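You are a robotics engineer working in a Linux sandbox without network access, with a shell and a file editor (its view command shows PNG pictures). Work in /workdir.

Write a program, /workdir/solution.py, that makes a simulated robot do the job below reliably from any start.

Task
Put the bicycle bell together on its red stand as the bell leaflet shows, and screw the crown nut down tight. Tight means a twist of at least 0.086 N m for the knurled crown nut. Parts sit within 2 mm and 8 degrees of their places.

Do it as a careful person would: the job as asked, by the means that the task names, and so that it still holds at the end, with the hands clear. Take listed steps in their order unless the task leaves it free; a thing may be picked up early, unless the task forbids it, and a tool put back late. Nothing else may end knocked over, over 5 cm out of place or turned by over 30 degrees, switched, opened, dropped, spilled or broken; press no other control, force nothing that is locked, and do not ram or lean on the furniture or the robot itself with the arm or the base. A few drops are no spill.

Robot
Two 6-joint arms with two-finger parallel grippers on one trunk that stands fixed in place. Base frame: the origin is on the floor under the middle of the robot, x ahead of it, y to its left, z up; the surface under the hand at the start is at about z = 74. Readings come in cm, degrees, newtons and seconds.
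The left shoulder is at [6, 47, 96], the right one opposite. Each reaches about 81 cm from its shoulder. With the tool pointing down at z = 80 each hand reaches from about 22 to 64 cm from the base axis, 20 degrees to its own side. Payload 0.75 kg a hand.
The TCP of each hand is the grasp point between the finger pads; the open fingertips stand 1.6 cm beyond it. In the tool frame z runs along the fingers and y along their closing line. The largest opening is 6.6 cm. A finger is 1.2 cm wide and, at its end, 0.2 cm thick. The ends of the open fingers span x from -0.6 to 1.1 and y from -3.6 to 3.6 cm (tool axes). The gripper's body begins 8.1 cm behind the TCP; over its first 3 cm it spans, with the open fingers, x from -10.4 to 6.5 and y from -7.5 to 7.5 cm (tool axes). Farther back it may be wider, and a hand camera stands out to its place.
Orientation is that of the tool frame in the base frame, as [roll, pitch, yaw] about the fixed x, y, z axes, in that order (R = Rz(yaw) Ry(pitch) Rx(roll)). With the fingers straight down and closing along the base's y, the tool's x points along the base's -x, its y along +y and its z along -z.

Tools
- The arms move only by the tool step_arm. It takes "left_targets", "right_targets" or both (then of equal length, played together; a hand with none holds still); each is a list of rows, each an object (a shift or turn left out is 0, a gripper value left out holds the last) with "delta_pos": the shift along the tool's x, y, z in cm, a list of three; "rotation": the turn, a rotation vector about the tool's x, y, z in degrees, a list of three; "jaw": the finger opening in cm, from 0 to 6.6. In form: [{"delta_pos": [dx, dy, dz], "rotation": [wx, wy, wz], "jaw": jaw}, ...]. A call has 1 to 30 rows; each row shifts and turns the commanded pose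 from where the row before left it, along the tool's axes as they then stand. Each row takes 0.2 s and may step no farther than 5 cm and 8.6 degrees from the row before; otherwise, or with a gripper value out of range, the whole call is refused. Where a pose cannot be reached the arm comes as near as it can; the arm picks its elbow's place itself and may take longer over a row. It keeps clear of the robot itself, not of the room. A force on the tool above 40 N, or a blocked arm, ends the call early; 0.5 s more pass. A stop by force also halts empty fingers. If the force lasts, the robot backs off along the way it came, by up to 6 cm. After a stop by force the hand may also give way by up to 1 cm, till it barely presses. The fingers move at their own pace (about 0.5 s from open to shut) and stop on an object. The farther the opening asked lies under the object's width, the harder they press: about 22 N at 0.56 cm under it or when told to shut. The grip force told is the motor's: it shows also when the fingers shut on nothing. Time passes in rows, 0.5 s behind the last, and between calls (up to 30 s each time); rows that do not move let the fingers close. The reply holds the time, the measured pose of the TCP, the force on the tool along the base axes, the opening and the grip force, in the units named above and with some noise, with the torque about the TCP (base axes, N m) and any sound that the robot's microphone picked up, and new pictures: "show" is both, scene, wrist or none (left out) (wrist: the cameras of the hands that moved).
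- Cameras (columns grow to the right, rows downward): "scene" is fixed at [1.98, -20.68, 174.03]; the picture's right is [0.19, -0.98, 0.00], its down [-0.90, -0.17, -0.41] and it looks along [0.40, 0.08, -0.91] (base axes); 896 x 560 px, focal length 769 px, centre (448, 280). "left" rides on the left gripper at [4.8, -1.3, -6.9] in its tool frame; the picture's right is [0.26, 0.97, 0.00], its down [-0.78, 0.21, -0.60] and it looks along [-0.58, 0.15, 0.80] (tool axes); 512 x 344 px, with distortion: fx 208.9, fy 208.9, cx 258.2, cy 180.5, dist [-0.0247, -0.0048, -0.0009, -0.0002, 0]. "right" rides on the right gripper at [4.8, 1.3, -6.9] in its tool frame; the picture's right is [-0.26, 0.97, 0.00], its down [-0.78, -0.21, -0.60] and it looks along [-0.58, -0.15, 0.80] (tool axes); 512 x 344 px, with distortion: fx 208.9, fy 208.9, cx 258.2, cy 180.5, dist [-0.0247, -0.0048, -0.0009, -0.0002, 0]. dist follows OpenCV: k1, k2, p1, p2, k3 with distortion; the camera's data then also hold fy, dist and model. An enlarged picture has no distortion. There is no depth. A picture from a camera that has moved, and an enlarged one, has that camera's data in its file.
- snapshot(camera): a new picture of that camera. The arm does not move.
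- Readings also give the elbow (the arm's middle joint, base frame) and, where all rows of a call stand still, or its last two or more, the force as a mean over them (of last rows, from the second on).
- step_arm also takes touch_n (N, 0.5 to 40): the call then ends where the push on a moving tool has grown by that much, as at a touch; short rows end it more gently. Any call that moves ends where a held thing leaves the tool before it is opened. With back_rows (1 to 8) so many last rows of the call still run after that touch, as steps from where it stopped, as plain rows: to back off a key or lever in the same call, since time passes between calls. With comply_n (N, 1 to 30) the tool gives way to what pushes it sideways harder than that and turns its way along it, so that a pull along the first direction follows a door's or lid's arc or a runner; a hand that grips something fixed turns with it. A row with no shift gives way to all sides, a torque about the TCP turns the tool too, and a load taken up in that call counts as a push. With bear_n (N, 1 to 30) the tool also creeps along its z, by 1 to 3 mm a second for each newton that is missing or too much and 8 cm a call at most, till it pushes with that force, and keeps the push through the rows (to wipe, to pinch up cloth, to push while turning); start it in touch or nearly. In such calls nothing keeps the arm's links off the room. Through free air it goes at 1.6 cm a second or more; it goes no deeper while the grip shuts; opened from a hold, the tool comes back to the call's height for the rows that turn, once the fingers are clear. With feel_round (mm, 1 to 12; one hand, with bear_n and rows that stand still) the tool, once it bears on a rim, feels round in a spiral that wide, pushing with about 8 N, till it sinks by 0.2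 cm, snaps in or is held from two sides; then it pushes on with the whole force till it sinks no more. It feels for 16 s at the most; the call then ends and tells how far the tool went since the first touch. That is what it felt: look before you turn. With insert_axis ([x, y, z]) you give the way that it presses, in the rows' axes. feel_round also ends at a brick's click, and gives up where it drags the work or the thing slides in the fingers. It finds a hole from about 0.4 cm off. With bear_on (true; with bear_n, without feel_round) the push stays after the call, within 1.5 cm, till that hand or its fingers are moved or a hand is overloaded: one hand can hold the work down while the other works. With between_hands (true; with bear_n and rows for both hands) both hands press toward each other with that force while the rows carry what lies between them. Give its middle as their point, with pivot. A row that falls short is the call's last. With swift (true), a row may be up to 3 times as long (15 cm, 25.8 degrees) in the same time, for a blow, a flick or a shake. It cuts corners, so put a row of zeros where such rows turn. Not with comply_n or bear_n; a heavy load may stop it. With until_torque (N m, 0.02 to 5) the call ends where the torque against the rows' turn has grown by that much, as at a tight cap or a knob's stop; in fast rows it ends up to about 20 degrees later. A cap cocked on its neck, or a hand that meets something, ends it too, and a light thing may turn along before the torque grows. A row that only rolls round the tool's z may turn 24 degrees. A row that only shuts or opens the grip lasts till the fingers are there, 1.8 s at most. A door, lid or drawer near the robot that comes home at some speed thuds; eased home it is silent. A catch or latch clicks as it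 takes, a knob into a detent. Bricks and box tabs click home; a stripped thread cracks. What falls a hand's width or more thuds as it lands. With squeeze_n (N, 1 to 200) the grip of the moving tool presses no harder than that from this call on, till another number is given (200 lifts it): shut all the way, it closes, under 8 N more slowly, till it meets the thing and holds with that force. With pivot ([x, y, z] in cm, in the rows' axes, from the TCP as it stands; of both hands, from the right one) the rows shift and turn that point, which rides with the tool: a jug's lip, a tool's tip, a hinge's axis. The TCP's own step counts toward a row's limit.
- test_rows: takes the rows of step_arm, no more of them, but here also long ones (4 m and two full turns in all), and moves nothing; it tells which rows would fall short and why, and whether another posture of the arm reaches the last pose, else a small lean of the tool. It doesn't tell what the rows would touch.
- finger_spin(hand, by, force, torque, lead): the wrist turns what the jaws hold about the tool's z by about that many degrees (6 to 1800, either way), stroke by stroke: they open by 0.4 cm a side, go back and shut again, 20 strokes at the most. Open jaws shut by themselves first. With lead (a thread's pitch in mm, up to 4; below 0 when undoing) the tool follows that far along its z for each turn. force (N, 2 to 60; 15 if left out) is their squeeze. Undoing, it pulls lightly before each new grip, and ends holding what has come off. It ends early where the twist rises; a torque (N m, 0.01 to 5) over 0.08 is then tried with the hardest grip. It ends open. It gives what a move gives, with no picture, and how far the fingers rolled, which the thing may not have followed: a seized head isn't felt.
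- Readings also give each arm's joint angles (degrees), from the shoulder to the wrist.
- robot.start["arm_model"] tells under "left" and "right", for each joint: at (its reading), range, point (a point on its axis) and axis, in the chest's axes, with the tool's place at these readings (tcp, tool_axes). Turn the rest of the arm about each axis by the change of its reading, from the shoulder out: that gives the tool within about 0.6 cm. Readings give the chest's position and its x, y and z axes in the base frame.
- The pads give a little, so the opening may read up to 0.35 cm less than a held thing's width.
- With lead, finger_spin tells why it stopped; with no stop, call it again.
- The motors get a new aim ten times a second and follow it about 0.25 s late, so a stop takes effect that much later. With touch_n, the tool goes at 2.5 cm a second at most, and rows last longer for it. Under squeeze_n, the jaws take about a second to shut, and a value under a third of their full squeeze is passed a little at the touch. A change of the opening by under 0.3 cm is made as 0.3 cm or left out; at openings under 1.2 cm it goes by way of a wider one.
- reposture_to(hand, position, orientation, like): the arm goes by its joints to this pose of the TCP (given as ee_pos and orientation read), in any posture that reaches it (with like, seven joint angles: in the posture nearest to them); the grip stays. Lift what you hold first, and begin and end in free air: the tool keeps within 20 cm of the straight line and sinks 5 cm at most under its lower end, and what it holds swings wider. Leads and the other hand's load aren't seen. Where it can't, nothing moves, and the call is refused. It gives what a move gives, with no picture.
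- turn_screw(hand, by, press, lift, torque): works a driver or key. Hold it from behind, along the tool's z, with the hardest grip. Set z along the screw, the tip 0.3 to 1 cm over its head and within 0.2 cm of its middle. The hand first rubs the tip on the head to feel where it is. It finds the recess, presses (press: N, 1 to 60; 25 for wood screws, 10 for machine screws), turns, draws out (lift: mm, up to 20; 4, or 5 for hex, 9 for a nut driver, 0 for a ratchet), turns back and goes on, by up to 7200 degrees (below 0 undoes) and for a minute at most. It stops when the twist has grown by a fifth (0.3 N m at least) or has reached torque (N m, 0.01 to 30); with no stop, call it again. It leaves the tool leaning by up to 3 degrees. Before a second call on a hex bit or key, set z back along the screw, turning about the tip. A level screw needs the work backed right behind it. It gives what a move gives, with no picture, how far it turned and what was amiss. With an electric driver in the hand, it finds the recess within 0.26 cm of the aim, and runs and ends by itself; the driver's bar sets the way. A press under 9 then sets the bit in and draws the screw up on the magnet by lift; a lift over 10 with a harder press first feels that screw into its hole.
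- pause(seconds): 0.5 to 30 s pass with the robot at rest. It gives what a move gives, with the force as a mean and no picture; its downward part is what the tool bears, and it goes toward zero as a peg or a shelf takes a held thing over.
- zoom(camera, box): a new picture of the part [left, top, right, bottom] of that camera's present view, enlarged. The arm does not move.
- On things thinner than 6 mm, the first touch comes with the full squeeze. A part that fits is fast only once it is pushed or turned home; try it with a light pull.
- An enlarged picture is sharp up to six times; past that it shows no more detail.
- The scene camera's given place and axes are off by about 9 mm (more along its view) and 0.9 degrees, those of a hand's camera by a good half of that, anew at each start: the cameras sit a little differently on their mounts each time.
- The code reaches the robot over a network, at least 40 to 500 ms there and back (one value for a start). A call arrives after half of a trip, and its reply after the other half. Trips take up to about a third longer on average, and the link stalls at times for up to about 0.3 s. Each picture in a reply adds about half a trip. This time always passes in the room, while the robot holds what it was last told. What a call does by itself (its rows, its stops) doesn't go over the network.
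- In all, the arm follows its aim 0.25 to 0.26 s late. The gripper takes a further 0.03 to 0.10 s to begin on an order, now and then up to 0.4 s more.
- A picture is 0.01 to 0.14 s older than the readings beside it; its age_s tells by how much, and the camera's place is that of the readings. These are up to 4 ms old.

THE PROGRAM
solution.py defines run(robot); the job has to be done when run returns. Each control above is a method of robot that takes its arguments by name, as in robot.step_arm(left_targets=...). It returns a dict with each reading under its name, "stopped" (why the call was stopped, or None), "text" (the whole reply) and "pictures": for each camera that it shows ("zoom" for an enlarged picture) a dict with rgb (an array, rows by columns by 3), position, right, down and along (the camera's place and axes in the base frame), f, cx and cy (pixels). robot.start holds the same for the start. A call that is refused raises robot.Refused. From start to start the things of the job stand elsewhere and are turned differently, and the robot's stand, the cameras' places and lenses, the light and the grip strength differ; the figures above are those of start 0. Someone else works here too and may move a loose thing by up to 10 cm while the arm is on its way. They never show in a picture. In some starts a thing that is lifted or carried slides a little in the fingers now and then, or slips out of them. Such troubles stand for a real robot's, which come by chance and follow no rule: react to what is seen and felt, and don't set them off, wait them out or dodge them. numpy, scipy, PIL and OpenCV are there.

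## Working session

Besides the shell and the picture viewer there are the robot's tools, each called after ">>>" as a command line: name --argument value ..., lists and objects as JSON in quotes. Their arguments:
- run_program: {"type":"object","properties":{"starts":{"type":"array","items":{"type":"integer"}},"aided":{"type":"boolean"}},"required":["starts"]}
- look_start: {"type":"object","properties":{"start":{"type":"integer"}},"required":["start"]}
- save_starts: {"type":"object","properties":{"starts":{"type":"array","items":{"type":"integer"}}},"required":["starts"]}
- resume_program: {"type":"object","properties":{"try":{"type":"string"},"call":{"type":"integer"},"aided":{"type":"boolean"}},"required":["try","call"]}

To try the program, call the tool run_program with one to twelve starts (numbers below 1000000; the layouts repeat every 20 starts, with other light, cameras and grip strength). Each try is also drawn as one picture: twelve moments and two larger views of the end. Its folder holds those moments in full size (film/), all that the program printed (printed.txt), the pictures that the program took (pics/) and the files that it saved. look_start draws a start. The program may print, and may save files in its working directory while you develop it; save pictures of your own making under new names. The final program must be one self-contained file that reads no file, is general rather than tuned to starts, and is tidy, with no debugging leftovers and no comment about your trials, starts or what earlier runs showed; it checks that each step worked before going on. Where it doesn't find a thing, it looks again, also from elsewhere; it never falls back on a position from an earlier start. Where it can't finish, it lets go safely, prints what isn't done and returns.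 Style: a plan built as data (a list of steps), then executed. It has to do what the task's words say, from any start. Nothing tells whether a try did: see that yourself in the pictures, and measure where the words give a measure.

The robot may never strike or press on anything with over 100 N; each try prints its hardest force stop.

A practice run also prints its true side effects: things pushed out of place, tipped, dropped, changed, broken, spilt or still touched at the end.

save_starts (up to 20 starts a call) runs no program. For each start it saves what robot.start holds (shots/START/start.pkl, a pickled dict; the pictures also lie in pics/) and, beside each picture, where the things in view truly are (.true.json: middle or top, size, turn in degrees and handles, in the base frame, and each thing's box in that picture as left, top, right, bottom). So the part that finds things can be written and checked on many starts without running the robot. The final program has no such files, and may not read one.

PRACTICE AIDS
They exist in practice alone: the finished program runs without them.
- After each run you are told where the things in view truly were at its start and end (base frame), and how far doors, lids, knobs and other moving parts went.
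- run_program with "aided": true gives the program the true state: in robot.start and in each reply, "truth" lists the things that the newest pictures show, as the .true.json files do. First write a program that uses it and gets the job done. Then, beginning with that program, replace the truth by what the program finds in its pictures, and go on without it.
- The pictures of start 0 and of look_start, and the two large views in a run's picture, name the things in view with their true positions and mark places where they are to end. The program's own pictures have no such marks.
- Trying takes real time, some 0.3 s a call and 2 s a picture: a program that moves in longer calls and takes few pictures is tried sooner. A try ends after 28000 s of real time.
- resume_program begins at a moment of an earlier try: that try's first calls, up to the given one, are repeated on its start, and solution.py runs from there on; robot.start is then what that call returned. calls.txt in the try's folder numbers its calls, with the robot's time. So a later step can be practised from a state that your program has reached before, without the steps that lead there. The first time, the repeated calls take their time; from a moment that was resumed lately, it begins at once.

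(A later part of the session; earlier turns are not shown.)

```bash
cd /workdir && grep -E "SPIN" runs/021_start1/log.txt | cut -c1-700; echo; grep -E "more|truth.*nut|hard|halted" runs/026_start1/log.txt | cut -c1-200 | tail -48; grep -h STROKE runs/03[0-6]*/log.txt | cut -c1-250; cat dev/e22.py
```

```text
[1000 1] SPIN 90 t: 1008.6 | left_ee_pos: [43.95, 1.26, 86.04] | left_orientation: [176.0, 4.5, 81.7] | left_contact_force: [4.6, -4.9, 2.0] | left_mean force: [5.46, -5.72, 2.65] | left_moment: [0.15, 0.25, 0.02] | left_width: 2.54 | left_grip_force: 0.1 | left_joint angles: [50.1, 53.1, 0.0, 43.3, 0.7, 77.6, -48.3] | left_elbow: [23.71, 25.9, 109.3] | right_ee_pos: [31.29, -48.26, 105.37] | right_orientation: [-179.9, 0.1, 176.7] | right_contact_force: [1.2, 0.2, 1.3] | right_mean force: [1.41, 0.28, 1.36] | right_moment: [-0.02, 0.04, -0.03] | right_width: 6.59 | right_grip_force: 0.0 | right_joint angles: [-2.8, -20.0, 0.0, 111.7, -0.1, 88.3, 0.5] | right_elbow: [1.3, -46.79, 126.22] | c
[1022 2] SPIN 360 t: 1052.3 | left_ee_pos: [43.87, 1.38, 85.38] | left_orientation: [179.8, -7.4, -45.7] | left_contact_force: [-6.3, 9.5, -0.5] | left_moment: [-0.33, -0.13, 0.03] | left_width: 1.5 | left_grip_force: 9.7 | left_joint angles: [50.4, 51.3, 0.0, 48.1, -0.5, 73.2, -175.2] | left_elbow: [23.31, 26.11, 110.11] | right_ee_pos: [31.26, -48.26, 105.35] | right_orientation: [-179.9, 0.1, 176.7] | right_contact_force: [-0.1, 0.4, -0.1] | right_moment: [0.01, 0.02, -0.02] | right_width: 6.59 | right_grip_force: 0.0 | right_joint angles: [-2.8, -20.1, 0.0, 111.8, -0.1, 88.3, 0.4] | right_elbow: [1.3, -46.79, 126.22] | chest position: [-0.01, -0.01, 96.01] | chest axes: [[1.0, 0.0, 0.0],
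[1086 2] SPIN 720 t: 1116.7 | left_ee_pos: [43.97, 1.27, 85.37] | left_orientation: [179.9, -7.7, -45.8] | left_contact_force: [5.5, -3.6, 1.5] | left_moment: [0.05, 0.21, 0.02] | left_width: 1.5 | left_grip_force: 9.9 | left_joint angles: [50.4, 51.4, 0.0, 47.9, -0.5, 72.9, -175.3] | left_elbow: [23.3, 26.1, 110.01] | right_ee_pos: [31.26, -48.25, 105.36] | right_orientation: [-179.9, 0.1, 176.8] | right_contact_force: [-0.1, -0.1, 0.4] | right_moment: [0.0, 0.0, 0.0] | right_width: 6.59 | right_grip_force: 0.2 | right_joint angles: [-2.8, -20.1, 0.0, 111.8, -0.1, 88.3, 0.4] | right_elbow: [1.3, -46.79, 126.22] | chest position: [-0.01, -0.01, 96.01] | chest axes: [[1.0, 0.0, 0.0], [0.0, 1.
[1168 3] SPIN 1800 t: 1197.1 | left_ee_pos: [44.02, 1.22, 86.21] | left_orientation: [-179.9, -6.0, -45.9] | left_contact_force: [5.5, -5.2, 0.6] | left_moment: [0.16, 0.23, 0.02] | left_width: 1.5 | left_grip_force: 9.8 | left_joint angles: [50.5, 53.3, 0.0, 42.7, -0.6, 78.1, -175.4] | left_elbow: [23.62, 25.68, 109.2] | right_ee_pos: [31.25, -48.25, 105.36] | right_orientation: [-179.9, 0.1, 176.8] | right_contact_force: [0.1, 1.1, 0.3] | right_moment: [-0.03, 0.0, 0.02] | right_width: 6.59 | right_grip_force: 0.1 | right_joint angles: [-2.8, -20.1, 0.0, 111.8, -0.1, 88.3, 0.4] | right_elbow: [1.3, -46.79, 126.22] | chest position: [-0.01, -0.01, 96.01] | chest axes: [[1.0, 0.0, 0.0], [0.0
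[1231 4] SPIN 1800 t: 1262.0 | left_ee_pos: [43.91, 1.35, 85.38] | left_orientation: [179.6, -7.4, -45.6] | left_contact_force: [-6.4, 9.6, 0.5] | left_moment: [-0.25, -0.09, 0.03] | left_width: 1.5 | left_grip_force: 9.6 | left_joint angles: [50.4, 51.4, 0.0, 47.9, -0.2, 73.2, -175.3] | left_elbow: [23.31, 26.09, 110.1] | right_ee_pos: [31.25, -48.25, 105.36] | right_orientation: [-179.9, 0.1, 176.8] | right_contact_force: [-0.9, -0.3, 0.8] | right_moment: [0.01, 0.01, 0.0] | right_width: 6.59 | right_grip_force: 0.0 | right_joint angles: [-2.8, -20.1, 0.0, 111.8, -0.1, 88.3, 0.4] | right_elbow: [1.3, -46.79, 126.22] | chest position: [-0.01, -0.01, 96.01] | chest axes: [[1.0, 0.0, -0.0001]

[1064 4]       truth {'name': 'knurled crown nut', 'centre': [43.9, 0.9, 84.6], 'yaw': 94.0, 'tilt': 0, 'foot_top_z': [83.9, 85.2]}
[1086 5]       truth {'name': 'knurled crown nut', 'centre': [43.9, 0.9, 84.5], 'yaw': 153.0, 'tilt': 0, 'foot_top_z': [83.9, 85.1]}
[1112 6]       truth {'name': 'knurled crown nut', 'centre': [43.9, 0.8, 84.4], 'yaw': -144.0, 'tilt': 0, 'foot_top_z': [83.8, 85.0]}
[1126 6]       truth {'name': 'knurled crown nut', 'centre': [43.9, 0.9, 84.4], 'yaw': 141.0, 'tilt': 0, 'foot_top_z': [83.8, 85.0]}
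[1134 6] halted q6 -26.48 lag 0.09 twist 0.009 F [2.8 3.2 0. ] jaw 1.340 8.600 None []
[1138 7]       truth {'name': 'knurled crown nut', 'centre': [43.9, 0.9, 84.4], 'yaw': 142.0, 'tilt': 0, 'foot_top_z': [83.8, 85.0]}
[1157 7] hard q6 -68.12 lag 0.14 twist -0.050 F [ -8.5 -11.    0.1] jaw 1.550 32.800 None []
[1161 7]   more [-0.093 -0.051] q6 -63.38 lag 0.41 twist -0.038 F [ -7.7 -10.3  -1.2] jaw 1.540 33.300 None []
[1164 7]   more [-0.129 -0.059] q6 -58.29 lag 0.32 twist -0.031 F [3.7 4.6 3.3] jaw 1.540 33.300 None []
[1168 7]   more [-0.096 -0.046] q6 -52.98 lag 0.01 twist -0.035 F [3.2 4.1 3.8] jaw 1.520 32.700 None []
[1168 7]       truth {'name': 'knurled crown nut', 'centre': [43.9, 0.8, 84.4], 'yaw': 139.0, 'tilt': 0, 'foot_top_z': [83.8, 85.0]}
[1172 7]   more [-0.087 -0.045] q6 -48.10 lag 0.13 twist 0.011 F [ 0.9 -1.1  2.7] jaw 1.490 31.700 None []
[1175 7]   more [-0.127 -0.06 ] q6 -43.30 lag 0.33 twist -0.078 F [ -7.3 -10.9  -1.1] jaw 1.490 31.100 None []
[1179 7]   more [-0.161 -0.052] q6 -38.20 lag 0.23 twist -0.044 F [-1.5 -3.8  2.2] jaw 1.470 31.500 None []
[1179 8]       truth {'name': 'knurled crown nut', 'centre': [43.9, 0.8, 84.4], 'yaw': 136.0, 'tilt': 0, 'foot_top_z': [83.8, 85.0]}
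[1183 8]   more [-0.239 -0.089] q6 -33.30 lag 0.33 twist -0.083 F [-3.1 -5.2  1.4] jaw 1.470 30.600 None []
[1186 8]   more [-0.17  -0.082] q6 -28.40 lag 0.43 twist -0.046 F [-1.6 -2.8  3.2] jaw 1.470 31.300 None []
[1190 8]   more [-0.065 -0.002] q6 -23.19 lag 0.22 twist 0.000 F [-0.2 -0.6  5.3] jaw 1.460 29.300 None []
[1190 8]       truth {'name': 'knurled crown nut', 'centre': [43.9, 0.9, 84.4], 'yaw': 132.0, 'tilt': 0, 'foot_top_z': [83.8, 85.0]}
[1194 8]   more [-0.11  -0.072] q6 -17.98 lag 0.01 twist -0.024 F [-6.5 -9.3  2.8] jaw 1.420 28.900 None []
[1197 8]   more [-0.165 -0.081] q6 -13.20 lag 0.23 twist -0.068 F [-1.3 -4.4  5.1] jaw 1.410 28.900 None []
[1201 8]   more [-0.2  -0.11] q6 -8.38 lag 0.41 twist -0.144 F [4.1 4.8 9. ] jaw 1.410 29.100 None []
[1201 8]       truth {'name': 'knurled crown nut', 'centre': [43.9, 0.9, 84.4], 'yaw': 130.0, 'tilt': 0, 'foot_top_z': [83.8, 85.0]}
[1205 8]   more [-0.007  0.051] q6 -3.01 lag 0.04 twist 0.055 F [1.7 2.1 7.8] jaw 1.340 26.400 None []
[1208 8]   more [-0.074 -0.068] q6 1.74 lag 0.29 twist -0.047 F [-3.6 -4.6  5.2] jaw 1.300 25.500 None []
[1212 8]   more [-0.146 -0.09 ] q6 6.32 lag 0.70 twist -0.058 F [-10.  -14.1   3. ] jaw 1.260 24.700 None []
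[1212 8]       truth {'name': 'knurled crown nut', 'centre': [44.0, 0.9, 84.4], 'yaw': 130.0, 'tilt': 0, 'foot_top_z': [83.8, 85.0]}
[1217 8]   more [-0.02  0.02] q6 11.82 lag 0.20 twist 0.039 F [-5.3 -6.1 -1.5] jaw 0.000 25.500 None []
[1220 8]   more [-0.046 -0.047] q6 16.62 lag 0.40 twist -0.065 F [-1.8 -0.8 -0.5] jaw 0.000 25.300 None []
[1224 8]   more [ 0.003 -0.027] q6 21.51 lag 0.52 twist -0.018 F [2.1 3.7 2.7] jaw 0.000 25.200 None []
[1224 8]       truth {'name': 'knurled crown nut', 'centre': [44.3, 1.3, 84.4], 'yaw': 130.0, 'tilt': 0, 'foot_top_z': [83.8, 85.0]}
[1228 8]   more [-0.011 -0.031] q6 26.92 lag 0.11 twist 0.021 F [ 2.1  1.8 -0.7] jaw 0.000 25.200 None []
[1231 8]   more [-0.035 -0.043] q6 31.71 lag 0.32 twist -0.024 F [3.3 3.9 1. ] jaw 0.000 25.300 None []
[1235 8]   more [-0.001 -0.058] q6 36.83 lag 0.20 twist -0.032 F [-6.9 -6.9 -1.2] jaw 0.000 25.200 None []
[1235 8]       truth {'name': 'knurled crown nut', 'centre': [44.3, 1.3, 84.4], 'yaw': 130.0, 'tilt': 0, 'foot_top_z': [83.8, 85.0]}
[1239 8]   more [-0.049 -0.027] q6 41.64 lag 0.39 twist -0.018 F [-4.3 -4.4 -2.4] jaw 0.000 25.300 None []
[1242 8]   more [-0.018 -0.012] q6 46.63 lag 0.40 twist -0.054 F [-1.7 -1.4  0.1] jaw 0.000 25.100 None []
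[1246 8]   more [-0.031 -0.05 ] q6 51.52 lag 0.51 twist 0.014 F [-2.4 -2.8 -0.5] jaw 0.000 26.200 None []
[1246 8]       truth {'name': 'knurled crown nut', 'centre': [44.3, 1.3, 84.4], 'yaw': 130.0, 'tilt': 0, 'foot_top_z': [83.8, 85.0]}
[1250 8]   more [-0.005 -0.048] q6 56.61 lag 0.41 twist -0.012 F [-2.  -0.4  1.4] jaw 0.000 25.100 None []
[1253 8]   more [-0.047 -0.038] q6 61.63 lag 0.40 twist -0.063 F [1.8 2.9 1.7] jaw 0.000 25.500 None []
[1257 8]   more [0.005 0.027] q6 66.84 lag 0.19 twist -0.003 F [ 8.5 11.5  2.8] jaw 0.000 25.900 None []
[1257 8]       truth {'name': 'knurled crown nut', 'centre': [44.3, 1.3, 84.4], 'yaw': 130.0, 'tilt': 0, 'foot_top_z': [83.8, 85.0]}
[1261 8]   more [-0.001 -0.035] q6 71.69 lag 0.34 twist -0.028 F [6.4 7.7 0.9] jaw 0.000 24.900 None []
[1264 8]   more [-0.012 -0.061] q6 76.61 lag 0.41 twist -0.039 F [1.5 3.4 0.1] jaw 0.000 25.100 None []
[1268 8]   more [ 0.026 -0.033] q6 81.70 lag 0.33 twist -0.024 F [-1.9 -2.  -1.1] jaw 0.000 25.600 None []
[1268 8]       truth {'name': 'knurled crown nut', 'centre': [44.3, 1.3, 84.4], 'yaw': 130.0, 'tilt': 0, 'foot_top_z': [83.8, 85.0]}
[1269 8] halted q6 81.70 lag -0.01 twist -0.001 F [3.7 4.5 0.3] jaw 0.000 24.800 None []
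[2011 2] STROKE 23 23.500 [0.102 0.098 0.118] turned 21.7 1.470 [-0.01  -0.01  -0.009] [('dome', -95.0), ('nut', -12.0), ('nut', -90.0), ('nut', -90.0)]
[2034 4] STROKE 23 23.500 [0.07  0.113 0.103] turned 21.9 1.470 [0.024 0.034 0.006] [('dome', -95.0), ('nut', -13.0), ('nut', -90.0), ('nut', -90.0)]
[2055 5] STROKE 23 23.500 [0.122 0.101 0.084] turned 22.0 1.470 [-0.019  0.043 -0.018] [('dome', -95.0), ('nut', -14.0), ('nut', -90.0), ('nut', -90.0)]
[2072 7] STROKE 46 12 [0.078 0.079 0.019] turned 45.3 1.470 [ 0.029 -0.078  0.01 ] [('dome', -95.0), ('nut', -14.0), ('nut', -90.0), ('nut', -90.0)]
[2089 9] STROKE 46 12 [ 0.055  0.044 -0.005] turned 45.4 1.470 [-0.016 -0.104 -0.029] [('dome', -95.0), ('nut', -15.0), ('nut', -90.0), ('nut', -90.0)]
[2113 11] STROKE 23 23.500 [0.081 0.079 0.06 ] turned 22.0 1.470 [-0.008 -0.047 -0.073] [('dome', -95.0), ('nut', -15.0), ('nut', -90.0), ('nut', -90.0)]
def run(robot):
    job = restore(robot, '035_start510', 9 if robot.start['t'] < 1000 else 14)
    print(attempt(job, 'check', Job.straighten, LEVER_SEAT, 5))
    job.inspect([a[0] for n, f, *a in PLAN if n == 'fit the spring'][0]) if robot.start['t'] < 1000 else job.straighten(ROTOR_SEAT)
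    job.withdraw()
```

```bash
cd /workdir && ls && wc -l dev/*.py && cat final.sh build.sh && ls runs | tail -20
```

```text
__pycache__
a1.py
a2.py
a3.py
a4.py
a5.py
a6.py
a7.py
allplan.sh
an1.py
an10.py
an11.py
an12.py
an2.py
an3.py
an4.py
an5.py
an6.py
an7.py
an8.py
an9.py
ba0.py
build.sh
cal0.py
cover.py
crop.py
dev
dev_029
dev_033
dev_035
dev_036
dev_037
dev_038
dev_039
dev_old5
ed.py
f2.py
f3.py
fake.py
final.sh
final_039.py
fing.pkl
fing0.py
fing1.py
fs.py
lv.py
lv2.py
m.py
mont.py
nutlog.sh
pics
plot.py
raw.py
runs
s1.py
s2.py
s3.py
s4.py
s5.py
s6.py
sh.py
shape.py
shots
sidx.py
solution.py
st1.py
st2.py
stand.pkl
stand0.py
stand1.py
stand2.pkl
stand2.py
start0
sw.py
t0.py
t1.py
t2.py
t3.py
t4.py
t5.py
t6.py
tools.py
unused.py
   360 dev/arm.py
   232 dev/bench.py
    90 dev/cal.py
    27 dev/dbg.py
    23 dev/e1.py
    16 dev/e10.py
    37 dev/e11.py
    18 dev/e12.py
    26 dev/e13.py
    41 dev/e14.py
    27 dev/e15.py
    11 dev/e16.py
    49 dev/e17.py
    30 dev/e18.py
    37 dev/e19.py
    12 dev/e2.py
    17 dev/e20.py
    15 dev/e21.py
     5 dev/e22.py
    20 dev/e23.py
    21 dev/e3.py
    21 dev/e4.py
    16 dev/e5.py
    34 dev/e6.py
     7 dev/e7.py
    19 dev/e8.py
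    19 dev/e9.py
    33 dev/ex.py
   122 dev/find.py
   225 dev/geo.py
   527 dev/job.py
    27 dev/kin.py
   128 dev/kit.py
    54 dev/lib0.py
    19 dev/res.py
   109 dev/room.py
   223 dev/vis.py
  2697 total
#!/bin/bash
cd /workdir/dev; cat geo.py vis.py arm.py kit.py find.py room.py cal.py bench.py job.py | sed -E 's/; spy\(.*\)  #D$/  #D/' | grep -v '#D$' > ../solution.py; python3 -m py_compile ../solution.py
#!/bin/bash
# usage: build.sh module...   (geo vis dbg are always first)
cd /workdir/dev; cat geo.py vis.py dbg.py $(for m in "$@"; do echo $m.py; done) > ../solution.py; python3 -m py_compile ../solution.py
038_start714
038_start717
038_start718
038_start719
039_start800
039_start801
039_start802
039_start804
039_start805
039_start807
039_start809
039_start811
039_start814
039_start815
039_start816
039_start817
040_start809
041_start809
041_start814
041_start829
```

```bash
cd /workdir && cat dev/job.py
```

```text
# ---------------------------------------------------------------- handling the parts

SQUEEZE = 10
# The twist of a tight nut and that of the wrist's own friction, in N m, and the height of the nut on the dome.
TIGHT, IDLE_TWIST, NUT_HOME = 0.086, 0.035, 8.9
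# The highest cost of a way to a seat that is still worth trying. A way to the board may cost twice as much.
AWKWARD = 25.0
# The heights over the board from which a part may be let go.
REST_HEIGHTS = np.array([0.05, 0.2, 0.4])

Way = namedtuple('Way', 'cost arm grip target')


def crowding(clearance):
    return np.where(clearance < 0.04, np.inf, (np.maximum(0.3 - clearance, 0) / 0.2) ** 2)


class Seat:
    """A part's place and yaw, the heights of the pin ends that its mouth has to pass, and how far it may drop and sink.

    A part that sits on a pin of another one names that carrier and the pin's end on it. One with wide eyes may lean."""

    def __init__(self, name, place, tips, yaw=0.0, drop=0.3, sink=0.2, carrier=None, pin_end=None, leans=(0,)):
        self.name, self.pose, self.tips, self.sink = name, spun(yaw, place), np.array(tips), sink
        self.carrier, self.pin_end = carrier, pin_end
        self.heights, self.leans = np.geomspace(0.08, drop, 5), np.array(leans)


class Job(Bench):
    # Planning

    def target(self, seat):
        """The seat's pose, following the carrier's pin where there is one."""
        if seat.carrier is None:
            return seat.pose
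        end = apply(self.parts[seat.carrier.name].pose, seat.pin_end)[:2]
        if seat.name != 'spring':
            return pose((*end, seat.pose[2, 3]))
        x, y = SPRING_PIN - end
        return spun(np.degrees(np.arctan2(y, x)), (*(end + SPRING_PIN) / 2, seat.pose[2, 3]))

    def free_spots(self, part):
        """A few places on the board with room for a part, and their costs, which are low where both hands reach."""
        spots = cells(range(-11, 10, 2), range(-20, 21, 2))
        things = self.room.points([part.name])
        room = cKDTree(things[things[:, 2] > 0.1, :2]).query(spots[:, :2])[0] - part.radius
        reach = np.max([np.linalg.norm((spots - arm.shoulder)[:, :2], axis=1) for arm in self.arms.values()], axis=0)
        costs = np.maximum(3.5 - room, 0) ** 2 + np.clip((reach - 56) / 4, 0, 3) + RNG.uniform(0, 0.3, len(spots))
        chosen = []
        for k in np.argsort(costs):
            if len(chosen) < 4 and all(np.linalg.norm(spots[k] - spots[other]) > 7 for other in chosen):
                chosen.append(k)
        return spots[chosen], costs[chosen]

    def rests(self, part):
        """Poses in which to put a part down, and their costs, which are high where it won't fall upright."""
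        spots, costs = self.free_spots(part)
        tilts = np.arange(-174, 181, 6)
        lying = np.r_[about(0, tilts), about(1, tilts)] @ pose(-part.middle)
        lying = pose(np.outer(-apply(lying, part.cloud)[..., 2].min(1), UP)) @ lying
        targets = pose(spots)[:, None, None] @ about(2, all_round(12) + RNG.uniform(0, 30))[:, None] @ lying
        costs = costs[:, None, None] + np.interp(slant(targets), (0, 36, 54, 180), (0, 5, 11, 18))
        return targets.reshape(-1, 4, 4), costs.ravel()

    def taking(self, part, grip):
        """The cost of the room that the fingers have around a part, and how far they should be open."""
        hand, width = part.pose @ part.grips[grip], part.widths[grip]
        if gripper_distance(apply(inverse(part.grips[grip]), part.cloud), width + 0.2, width + 1).min() < 0:
            return np.inf, None
        hands = np.array([drawn_back(hand, height) for height in (0, 1, 3)])
        return min((crowding(self.room.clearance(hands, width, width + spare, [part.name]).min()) + cost, width + spare)
                   for spare, cost in ((0.9, 0), (0.6, 1), (0.35, 4)))

    def letting_go(self, part, hand, width, heights):
        """The cost of letting go at this pose of the hand or a little higher, and how much higher."""
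        hands = pose(np.outer(heights, UP)) @ hand
        clearance = self.room.clearance(hands, width, width + part.slack, [part.name])
        costs = crowding(clearance) + (np.maximum(0.17 - clearance, 0) / 0.06) ** 2 + 4 * heights
        return costs.min(), heights[costs.argmin()]

    def grips_for(self, arm, part):
        """The grips that an arm may use on a part: their numbers, poses, widths, and what each costs at the least."""
        if arm.load:
            return [None], inverse(arm.held)[None], np.array([arm.width]), np.zeros(1)
        hands = part.pose @ part.grips
        costs = (part.costs + part.grudges + 0.6 * arm.strain(hands) + 0.3 * (arm is not self.arm)
                 + ((180 - slant(hands)) / 50) ** 2 + (arm.obliquity(hands) / 50) ** 2
                 + np.where(headroom(hands, part.widths.min()) < 0, np.inf, 0))
        numbers = np.flatnonzero(costs < 2 * AWKWARD)
        return numbers, part.grips[numbers], part.widths[numbers], costs[numbers]

    def best_way(self, part, targets, costs, heights, watch):
        """The cheapest way to take a part to one of the targets. To watch is to want the camera right over it."""
        best, picks, places = Way(AWKWARD if watch else 2 * AWKWARD, None, None, None), {None: 0}, {}
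        for arm in [self.arm] if self.arm.load else self.arms.values():
            numbers, grips, widths, fetching = self.grips_for(arm, part)
            pairs = np.argwhere(targets[:, 2, :3] @ grips[:, :3, 2].T < -0.55)
            least = costs[pairs[:, 0]] + fetching[pairs[:, 1]]
            order = np.argsort(least)
            for first in range(0, len(order), 5000):
                batch = order[first:first + 5000]
                batch = batch[least[batch] + [picks.get(numbers[grip], 0) for grip in pairs[batch, 1]] < best.cost]
                if least[order[first]] >= best.cost:
                    break
                hands = targets[pairs[batch, 0]] @ grips[pairs[batch, 1]]
                totals = (least[batch] + arm.strain(hands) + watch * (arm.obliquity(hands) / 20) ** 2
                          + np.where(headroom(raised(hands, heights[-1]), widths.min()) < 0, np.inf, 0))
                for k in np.argsort(totals):
                    if totals[k] >= best.cost:
                        break
                    target, grip = pairs[batch[k]]
                    if numbers[grip] not in picks:
                        picks[numbers[grip]] = self.taking(part, numbers[grip])[0]
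                    cost, key = totals[k] + picks[numbers[grip]], (*np.round(hands[k, :3], 2).ravel(), widths[grip])
                    if cost < best.cost and key not in places:
                        places[key] = self.letting_go(part, hands[k], widths[grip], heights)[0]
                    if cost + places.get(key, 0) < best.cost:
                        best = Way(cost + places[key], arm, numbers[grip], targets[target])
        note('way', part.name, 'seat' if watch else 'rest', float(best.cost), *(() if best.arm is None else (best.arm.hand, 'tilt %d' % slant(best.target), best.target[:2, 3])))  #D
        return best if best.arm else None

    def way_to_seat(self, seat):
        part = self.parts[seat.name]
        targets = self.target(seat) @ part.twins[:, None] @ about(0, seat.leans)
        costs = np.tile((seat.leans / 9) ** 2, part.turns)
        return self.best_way(part, targets.reshape(-1, 4, 4), costs, seat.heights, True)

    def way_to_rest(self, part):
        return self.best_way(part, *self.rests(part), REST_HEIGHTS, False)

    def choose(self, seat, detour):
        """The way to the seat, or to the board if that is cheaper even with the cost of a detour; and which it is."""
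        part = self.parts[seat.name]
        direct = self.way_to_seat(seat)
        relay = None if direct and direct.cost < detour else self.way_to_rest(part)
        if relay and not (direct and direct.cost < relay.cost + detour):
            return relay, False
        if direct is None:
            self.room.put(part, None)
            part.grudges[:] = 0
            raise Setback(f'there is no way to move the {part.name}')
        return direct, True

    # Acting

    def grasp(self, part, way):
        arm, hand, width = way.arm, part.grips[way.grip], part.widths[way.grip]
        self.use(arm)
        self.last_grip = part, way.grip
        _LOG['tag'] = 'pick ' + part.name  #D
        opening = self.taking(part, way.grip)[1]
        tilt, height = (0.5, 0.04) if slant(part.pose) < 1 else (3, 0.1)
        self.room.go(arm, drawn_back(part.pose @ hand, 3.0), opening)
        note('pick', part.name, arm.hand, 'q', arm.q.round(), 'w', width, 'tool z', hand[:3, 2], 'y', hand[:3, 1])  #D
        seen = self.look_at(part, part.pose, sigmas(0.12, 0.12, height, tilt, tilt, 3),
                            sigmas(0.3, 0.3, height, tilt, tilt, 6))
        if part.apart(seen, part.pose) > 15:
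            self.room.put(part, seen)
            raise Setback(f'the {part.name} has moved')
        arm.shift(drawn_back(seen @ hand, 0.45))
        arm.halt()
        seen = self.look_at(part, seen, sigmas(0.05, 0.05, height / 2, tilt / 2, tilt / 2, 1),
                            sigmas(0.15, 0.15, height, tilt, tilt, 4))
        arrived = arm.settle(seen @ hand, 0.07, 0.05, rounds=25) < 0.35
        held = inverse(arm.pose) @ seen
        self.room.put(part, None)
        if arrived:
            arm.grip(0, squeeze_n=SQUEEZE)
            arm.wait(1.0)
        note('gripped', part.name, arm.jaw, arm.reply[arm.hand + '_grip_force'], gap(inverse(arm.pose) @ seen, held, np.zeros(3)))  #D
        if not (arrived and max(width - 0.45, 0.3) < arm.jaw < width + 0.15):
            arm.grip(opening)
            raise Setback(f'the fingers missed the {part.name}')
        arm.load, arm.held, arm.width = part, held, width

    def pick(self, part, way):
        self.grasp(part, way)
        self.arm.shift(raised(self.arm.pose, max(10.2 - part.spot[2], 2) if part.spot[2] > 6 else 2), 0.15)
        self.arm.halt()
        self.check_load()

    def release(self):
        """Lets go and draws the hand back."""
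        arm, part = self.arm, self.arm.load
        self.room.put(part, arm.pose @ arm.held)
        arm.load = None
        arm.grip(arm.width + part.slack)
        note('released', arm.jaw, gap(arm.pose @ arm.held, part.pose, part.pose[:3, 3]))  #D
        arm.shift(drawn_back(arm.pose, max(10.5 - arm.pose[2, 3], 2) if arm.pose[2, 3] > 6 else 2), 0.25)

    def lay_down(self):
        """Puts the held part on the board, as nearly upright as the hand can."""
        arm, part = self.arm, self.arm.load
        _LOG['tag'] = 'lay ' + part.name  #D
        way = self.way_to_rest(part)
        if way is None:
            raise Setback(f'there is no way to put the {part.name} down')
        hand = way.target @ inverse(arm.held)
        hand = raised(hand, self.letting_go(part, hand, arm.width, REST_HEIGHTS)[1])
        self.room.go(arm, raised(hand, 1.5))
        arm.shift(raised(hand, 0.3))
        arm.settle(hand, 0.3, 0.06, slides=2, rounds=12)
        arm.picture(apply(way.target, part.middle), 2.1 * part.radius + 2)  #D
        self.release()
        self.room.put(part, None)
        part.spot[2] = 0

    def hover(self, seat):
        """Holds the part over its seat, and returns its pose there and the height to let go from."""
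        arm, part = self.arm, self.arm.load
        for _ in range(4):
            way = self.way_to_seat(seat)
            if way is None:
                break
            target = way.target
            self.room.go(arm, raised(target @ inverse(arm.held), seat.tips[0] - apply(target, part.mouth)[2] + 0.9))
            self.check_stand()
            moved = self.check_load()
            cost, height = self.letting_go(part, target @ inverse(arm.held), arm.width, seat.heights)
            note('hover q', arm.q.round(), 'oblique %d' % arm.obliquity(arm.pose), 'release', height, float(cost), 'moved', moved)  #D
            if moved < 0.3 and cost < AWKWARD:
                return target, height
        raise Setback(f'the {part.name} lies badly in the fingers')

    def bring(self, goal, across, along, **options):
        """Brings the held part to a pose over the stand, minding its mouth above all."""
        arm = self.arm
        hand, mouth = self.drift @ goal @ inverse(arm.held), apply(arm.held, arm.load.mouth)
        return arm.settle(hand, across, along, mouth, **options)

    def mouth_off(self, goal):
        """How far the held part's mouth is from where it would be at that pose, as seen right now."""
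        arm = self.arm
        self.check_stand()
        self.check_load()
        return apply(arm.pose @ arm.held, arm.load.mouth) - apply(self.drift @ goal, arm.load.mouth)

    def engage(self, target, tip, across):
        """Lowers the part's mouth over the end of a pin, and tells whether it went freely."""
        rise = tip - apply(target, self.arm.load.mouth)[2]
        above, below = raised(target, rise + 0.25), raised(target, rise - 0.25)
        for _ in range(3):
            self.bring(above, across, 0.1)
            miss = self.mouth_off(above)
            note('above', miss)  #D
            if np.linalg.norm(miss[:2]) < across + 0.04:
                break
        self.bring(below, 1.5 * across, 0.06, slides=0 if across < 0.1 else 2)
        miss = self.mouth_off(below)
        note('engaged', miss)  #D
        return miss[2] < 0.18 and np.linalg.norm(miss[:2]) < 0.2

    def insert(self, seat):
        arm, part = self.arm, self.arm.load
        _LOG['tag'] = 'insert ' + part.name  #D
        for _ in range(3):
            target, height = self.hover(seat)
            if (all(self.engage(target, tip, 0.04 if tip == seat.tips[-1] else 0.1) for tip in seat.tips)
                    and self.bring(raised(target, height), 0.15, 0.08, slides=2, rounds=15) < 0.35):
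                arm.picture(apply(target, part.middle), 2.1 * part.radius + 1)  #D
                self.release()
                self.room.put(part, self.target(seat))
                return
            arm.shift(raised(arm.pose, seat.tips[0] - seat.tips[-1] + 0.9))
        raise Setback(f'the {part.name} does not go onto its pin')

    def inspect(self, seat):
        """Checks from the side that a part sits in its place, and from elsewhere if it doesn't seem to."""
        part = self.parts[seat.name]
        _LOG['tag'] = 'inspect ' + part.name  #D
        guess, sight = part.pose, np.zeros(3)
        point = apply(guess, part.middle)
        for _ in range(2):
            self.overlook(point, 14, 42, sight)
            seen = self.look_on_stand(part, guess, sigmas(0.04, 0.04, 0.08, 2, 2, 5), sigmas(0.1, 0.1, 0.4, 6, 6, 8))
            note('INSPECT', part.name, self.miss(seat) if seen else 'UNSEEN'); spy(self.arm, part.name)  #D
            if seen and self.is_seated(seat):
                return
            sight = unit(self.arm.camera_at(self.arm.q)[:3, 3] - point)
        raise Setback(f'the {part.name} does not sit in its place')

    def miss(self, seat):
        """The step from a part's place to where it is thought to be."""
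        part, target = self.parts[seat.name], self.target(seat)
        return gap(part.nearest_twin(part.pose, target), target, target[:3, 3])

    def is_seated(self, seat):
        miss = self.miss(seat)
        return (np.linalg.norm(miss[:2]) < 0.2 and -seat.sink < miss[2] < 0.2 and np.linalg.norm(miss[3:5]) < 11
                and (abs(miss[5]) < 8 or not seat.carrier))

    def straighten(self, seat, allowed=3):
        """Checks a part on its pin, and turns it there for as long as it points off by more than is allowed."""
        part = self.parts[seat.name]
        if part.pose is None or not self.is_seated(seat):
            self.room.put(part, seat.pose)
        for limit in np.linspace(allowed, 6.5, 6):
            self.inspect(seat)
            angle = self.miss(seat)[5]
            if abs(angle) < limit:
                return
            way = self.best_way(part, part.pose @ about(2, [np.clip(-angle, -25, 25)]), np.zeros(1), seat.heights, True)
            if way is None:
                continue
            self.grasp(part, way)
            arm = self.arm
            where = part.nearest_twin(arm.pose @ arm.held, seat.pose)
            step = np.r_[0, 0, 0.03, 0, 0, np.clip(wrap(heading(seat.pose) - heading(where)), -28, 28)]
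            note('STRAIGHTEN', part.name, step)  #D
            goal = nudge(step, where[:3, 3]) @ arm.pose
            try:
                arm.shift(goal, 0.1)
                arm.settle(goal, 0.15, 0.12, apply(arm.held, part.mouth), slides=2, rounds=8)
            finally:
                self.release()
        raise Setback(f'the {part.name} points the wrong way')

    def back_off(self):
        """Notes a part that has left the fingers, lets go of what isn't meant to be held, and lifts the hand clear."""
        arm = self.arm
        if self.last_grip:
            Part.shun(*self.last_grip)
            self.last_grip = None
        arm.halt()
        arm.wait(0.5)
        if arm.load and arm.jaw < 0.55 * arm.width:
            spot = arm.load.under(arm.pose @ arm.held)
            spot[2] = ground(spot)
            arm.load.spot, arm.load = spot, None
            note('DROPPED', spot)  #D
        if arm.squeeze > 2 and not arm.load:
            arm.grip(arm.jaw + 0.8)
        if arm.pose[2, 3] < 12:
            arm.shift(drawn_back(arm.pose, 3))
            arm.halt()

    # Steps of the plan

    def make_room(self):
        for arm in self.arms.values():
            arm.halt()
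            self.room.park(arm)

    def calibrate(self, hand):
        _LOG['tag'] = 'cal'  #D
        self.use(self.arms[hand])
        calibrate(self.arm, self.room)
        find_fingertips(self.arm, self.room)

    def take_stock(self, *names):
        """Finds the parts that lie about. One that isn't found now is searched for when its turn comes."""
        pictures = self.survey(cells((-12, -4, 4, 12), range(-32, 25, 8)))
        for name in names:
            self.follow_leads(self.parts[name], pictures)

    def mount(self, seat):
        """Takes a part from wherever it lies to its seat, by way of the board if it has to be turned over."""
        part = self.parts[seat.name]
        note('=====', part.name)  #D
        for detour in (7, 10, 14, 18, 25):
            if self.arm.load:
                self.lay_down()
            if part.pose is None:
                self.search(part)
            if self.is_seated(seat):
                break
            way, direct = self.choose(seat, detour)
            self.pick(part, way)
            if direct:
                self.insert(seat)
                break
        else:
            raise Setback(f'the {part.name} does not come to lie upright')
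        if part.turns > 2 or seat.carrier:
            self.inspect(seat)
        else:
            self.straighten(seat)
        self.fitted.add(part)

    def sight_nut(self):
        """Where the arm sees the nut on its thread, and how high it stands there."""
        nut = self.parts['nut']
        if not self.look_on_stand(nut, pose(UP * nut.pose[2, 3]), sigmas(0.03, 0.03, 0.1, 0.3, 0.3, 5),
                                  sigmas(0.15, 0.15, 0.2, 0, 0, 4)):
            raise Setback('the nut is not on its thread')
        note('NUT', nut.pose[:3, 3]); spy(self.arm, 'nut', 'dome', 'stand')  #D
        return (self.drift @ nut.pose)[:3, 3], nut.pose[2, 3]

    def take_nut(self, hand, squeeze):
        """Grips the nut, aiming a little low, since turning makes the hand climb."""
        arm = self.arm
        arm.settle(hand, 0.07, 0.08, rounds=12)
        aim, play = arm.chain.holding(arm.q)
        arm.take_aim(aim + 0.35 * play * (0, 1, 1, 0, 0, 0))
        arm.grip(0, squeeze_n=squeeze)

    def run_down(self, point, low):
        """One long stroke with a light grip. It returns whether the nut resisted, and the twists of free turning."""
        arm, twists = self.arm, []
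        self.take_nut(arm.wrench(point, -155), 15 if low else 9)
        axis, jaw = apply(inverse(arm.pose), point), arm.jaw
        for _ in range(15 if low else 6):
            free = arm.spin(20, 5, until_torque=0.04) if low else arm.spin(52, 11, until_torque=0.05)
            moved = apply(arm.pose, axis) - point
            note('   spun', free, arm.twist, arm.jaw, moved)  #D
            if not free or np.linalg.norm(moved[:2]) > 0.25 or abs(arm.jaw - jaw) > 0.12:
                return True, twists
            if not low:
                twists.append(arm.twist)
            if abs(moved[2]) > 0.2:
                break
        return False, twists

    def pull_tight(self, point):
        """One short, slow stroke with the hardest grip. It returns the highest twist that lasted."""
        arm, twists = self.arm, []
        self.take_nut(arm.wrench(point, -10) @ pose((-0.3, 0, 0)), 200)
        for _ in range(6):
            arm.spin(4, 2)
            twists.append(arm.twist)
        note('   hard', twists, arm.jaw, arm.reply[arm.hand + '_grip_force'])  #D
        arm.halt()
        return np.mean(sorted(twists)[-2:])

    def screw_down(self, seat):
        """Runs the nut down, then pulls it well past tight, or as far past as the fingers can before they slip."""
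        nut = self.parts[seat.name]
        if nut.pose is None:
            self.mount(seat)
        _LOG['tag'] = 'screw'  #D
        self.use(min(self.arms.values(), key=lambda arm: np.linalg.norm(arm.shoulder)))
        arm, resisted, idle, pulls = self.arm, False, [IDLE_TWIST], []
        start = arm.wrench(UP * (nut.pose[2, 3] + 0.42), -155)
        self.room.go(arm, raised(start, 2), 2.6)
        arm.shift(raised(start, 0.3))
        for _ in range(45):
            arm.spin((-10 if resisted else -155) - arm.q[5] - arm.errors[5], 22)
            arm.halt()
            point, height = self.sight_nut()
            low = height < NUT_HOME + 0.15
            try:
                if resisted:
                    pull = self.pull_tight(point + 0.42 * UP) - np.mean(idle)
                    resisted = low and pull > 0.045
                    pulls += [pull] if low else []
                    note('PULL', len(pulls), pull, np.mean(pulls[-3:] or 0), height, 'idle', np.mean(idle))  #D
                    firm = sum(each > 0.075 for each in pulls)
                    if firm > 2 and np.mean(pulls[-3:]) > max(0.145 - 0.005 * firm, TIGHT):
                        return
                else:
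                    resisted, twists = self.run_down(point + 0.42 * UP, low)
                    idle += twists
            finally:
                arm.grip(2.6)
        raise Setback('the nut does not get tight')

    def withdraw(self):
        self.back_off()
        if self.arm.load:
            self.lay_down()
        self.room.park(self.arm)


# ---------------------------------------------------------------- the plan

LEVER_SEAT = Seat('lever', (*LEVER_PIN, PLATE), [7.08], yaw=-136.3)
SPRING_SEAT = Seat('spring', (-0.09, -1.61, 6.45), [7.07], drop=0.35, carrier=LEVER_SEAT, pin_end=(*EAR_PIN, 0.7),
                   leans=range(-12, 13, 3))
GEAR_SEAT = Seat('gear', (*GEAR_PIN, PLATE), [7.08], yaw=8.2, drop=0.5)
PINION_SEAT = Seat('pinion', (0, 0, 6.49), [9.7, 8.75], yaw=12.9, drop=1.2)
ROTOR_SEAT = Seat('rotor', (0, 0, 7.11), [9.7, 8.75], yaw=90, drop=0.6)
FIRST_RING_SEAT = Seat('first ring', (0, 1.5, 7.36), [7.96], carrier=ROTOR_SEAT, pin_end=(1.5, 0, 0.7))
SECOND_RING_SEAT = Seat('second ring', (0, -1.5, 7.36), [7.96], carrier=ROTOR_SEAT, pin_end=(-1.5, 0, 0.7))
DOME_SEAT = Seat('dome', (0, 0, 6.7), [9.7], drop=0.5)
NUT_SEAT = Seat('nut', (0, 0, 9.38), [9.7], drop=0.08, sink=0.8)

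# Each step is its name, the method that does it, and that method's arguments.
PLAN = [
    ('make room', Job.make_room),
    ('calibrate the left arm', Job.calibrate, 'left'),
    ('calibrate the right arm', Job.calibrate, 'right'),
    ('find the loose parts', Job.take_stock, 'dome', 'lever', 'nut', 'spring'),
    ('fit the lever', Job.mount, LEVER_SEAT),
    ('fit the spring', Job.mount, SPRING_SEAT),
    ('check the lever', Job.straighten, LEVER_SEAT, 4),
    ('fit the gear', Job.mount, GEAR_SEAT),
    ('fit the pinion', Job.mount, PINION_SEAT),
    ('check the lever again', Job.straighten, LEVER_SEAT, 5),
    ('fit the rotor', Job.mount, ROTOR_SEAT),
    ('fit the first ring', Job.mount, FIRST_RING_SEAT),
    ('check the rotor', Job.straighten, ROTOR_SEAT),
    ('fit the second ring', Job.mount, SECOND_RING_SEAT),
    ('check the rotor again', Job.straighten, ROTOR_SEAT),
    ('check the lever once more', Job.straighten, LEVER_SEAT, 5),
    ('fit the dome', Job.mount, DOME_SEAT),
    ('start the nut', Job.mount, NUT_SEAT),
    ('screw the nut down tight', Job.screw_down, NUT_SEAT),
    ('clear the hands', Job.withdraw),
]


def attempt(job, name, action, *arguments, tries=20):
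    """Tries a step till it works, backing off after trouble of any kind, and tells whether it did."""
    for number in range(tries):
        try:
            if number:
                job.back_off()
            action(job, *arguments)
            return True
        except Exception as trouble:
            note('SETBACK', name, str(trouble)[:200])  #D
            if not isinstance(trouble, Setback): import traceback; note(traceback.format_exc())  #D
            print(f'Setback ({name}): {str(trouble)[:80]}')
    return False


def run(robot):
    job = Job(robot)
    for number, step in enumerate(PLAN):
        save(job, number)  #D
        if not attempt(job, *step):
            attempt(job, *PLAN[-1])
            print('Not done:', ', '.join(name for name, *_ in PLAN[number:-1] or [step]))
            return
    print('The bell is put together and its nut is tight.')
```

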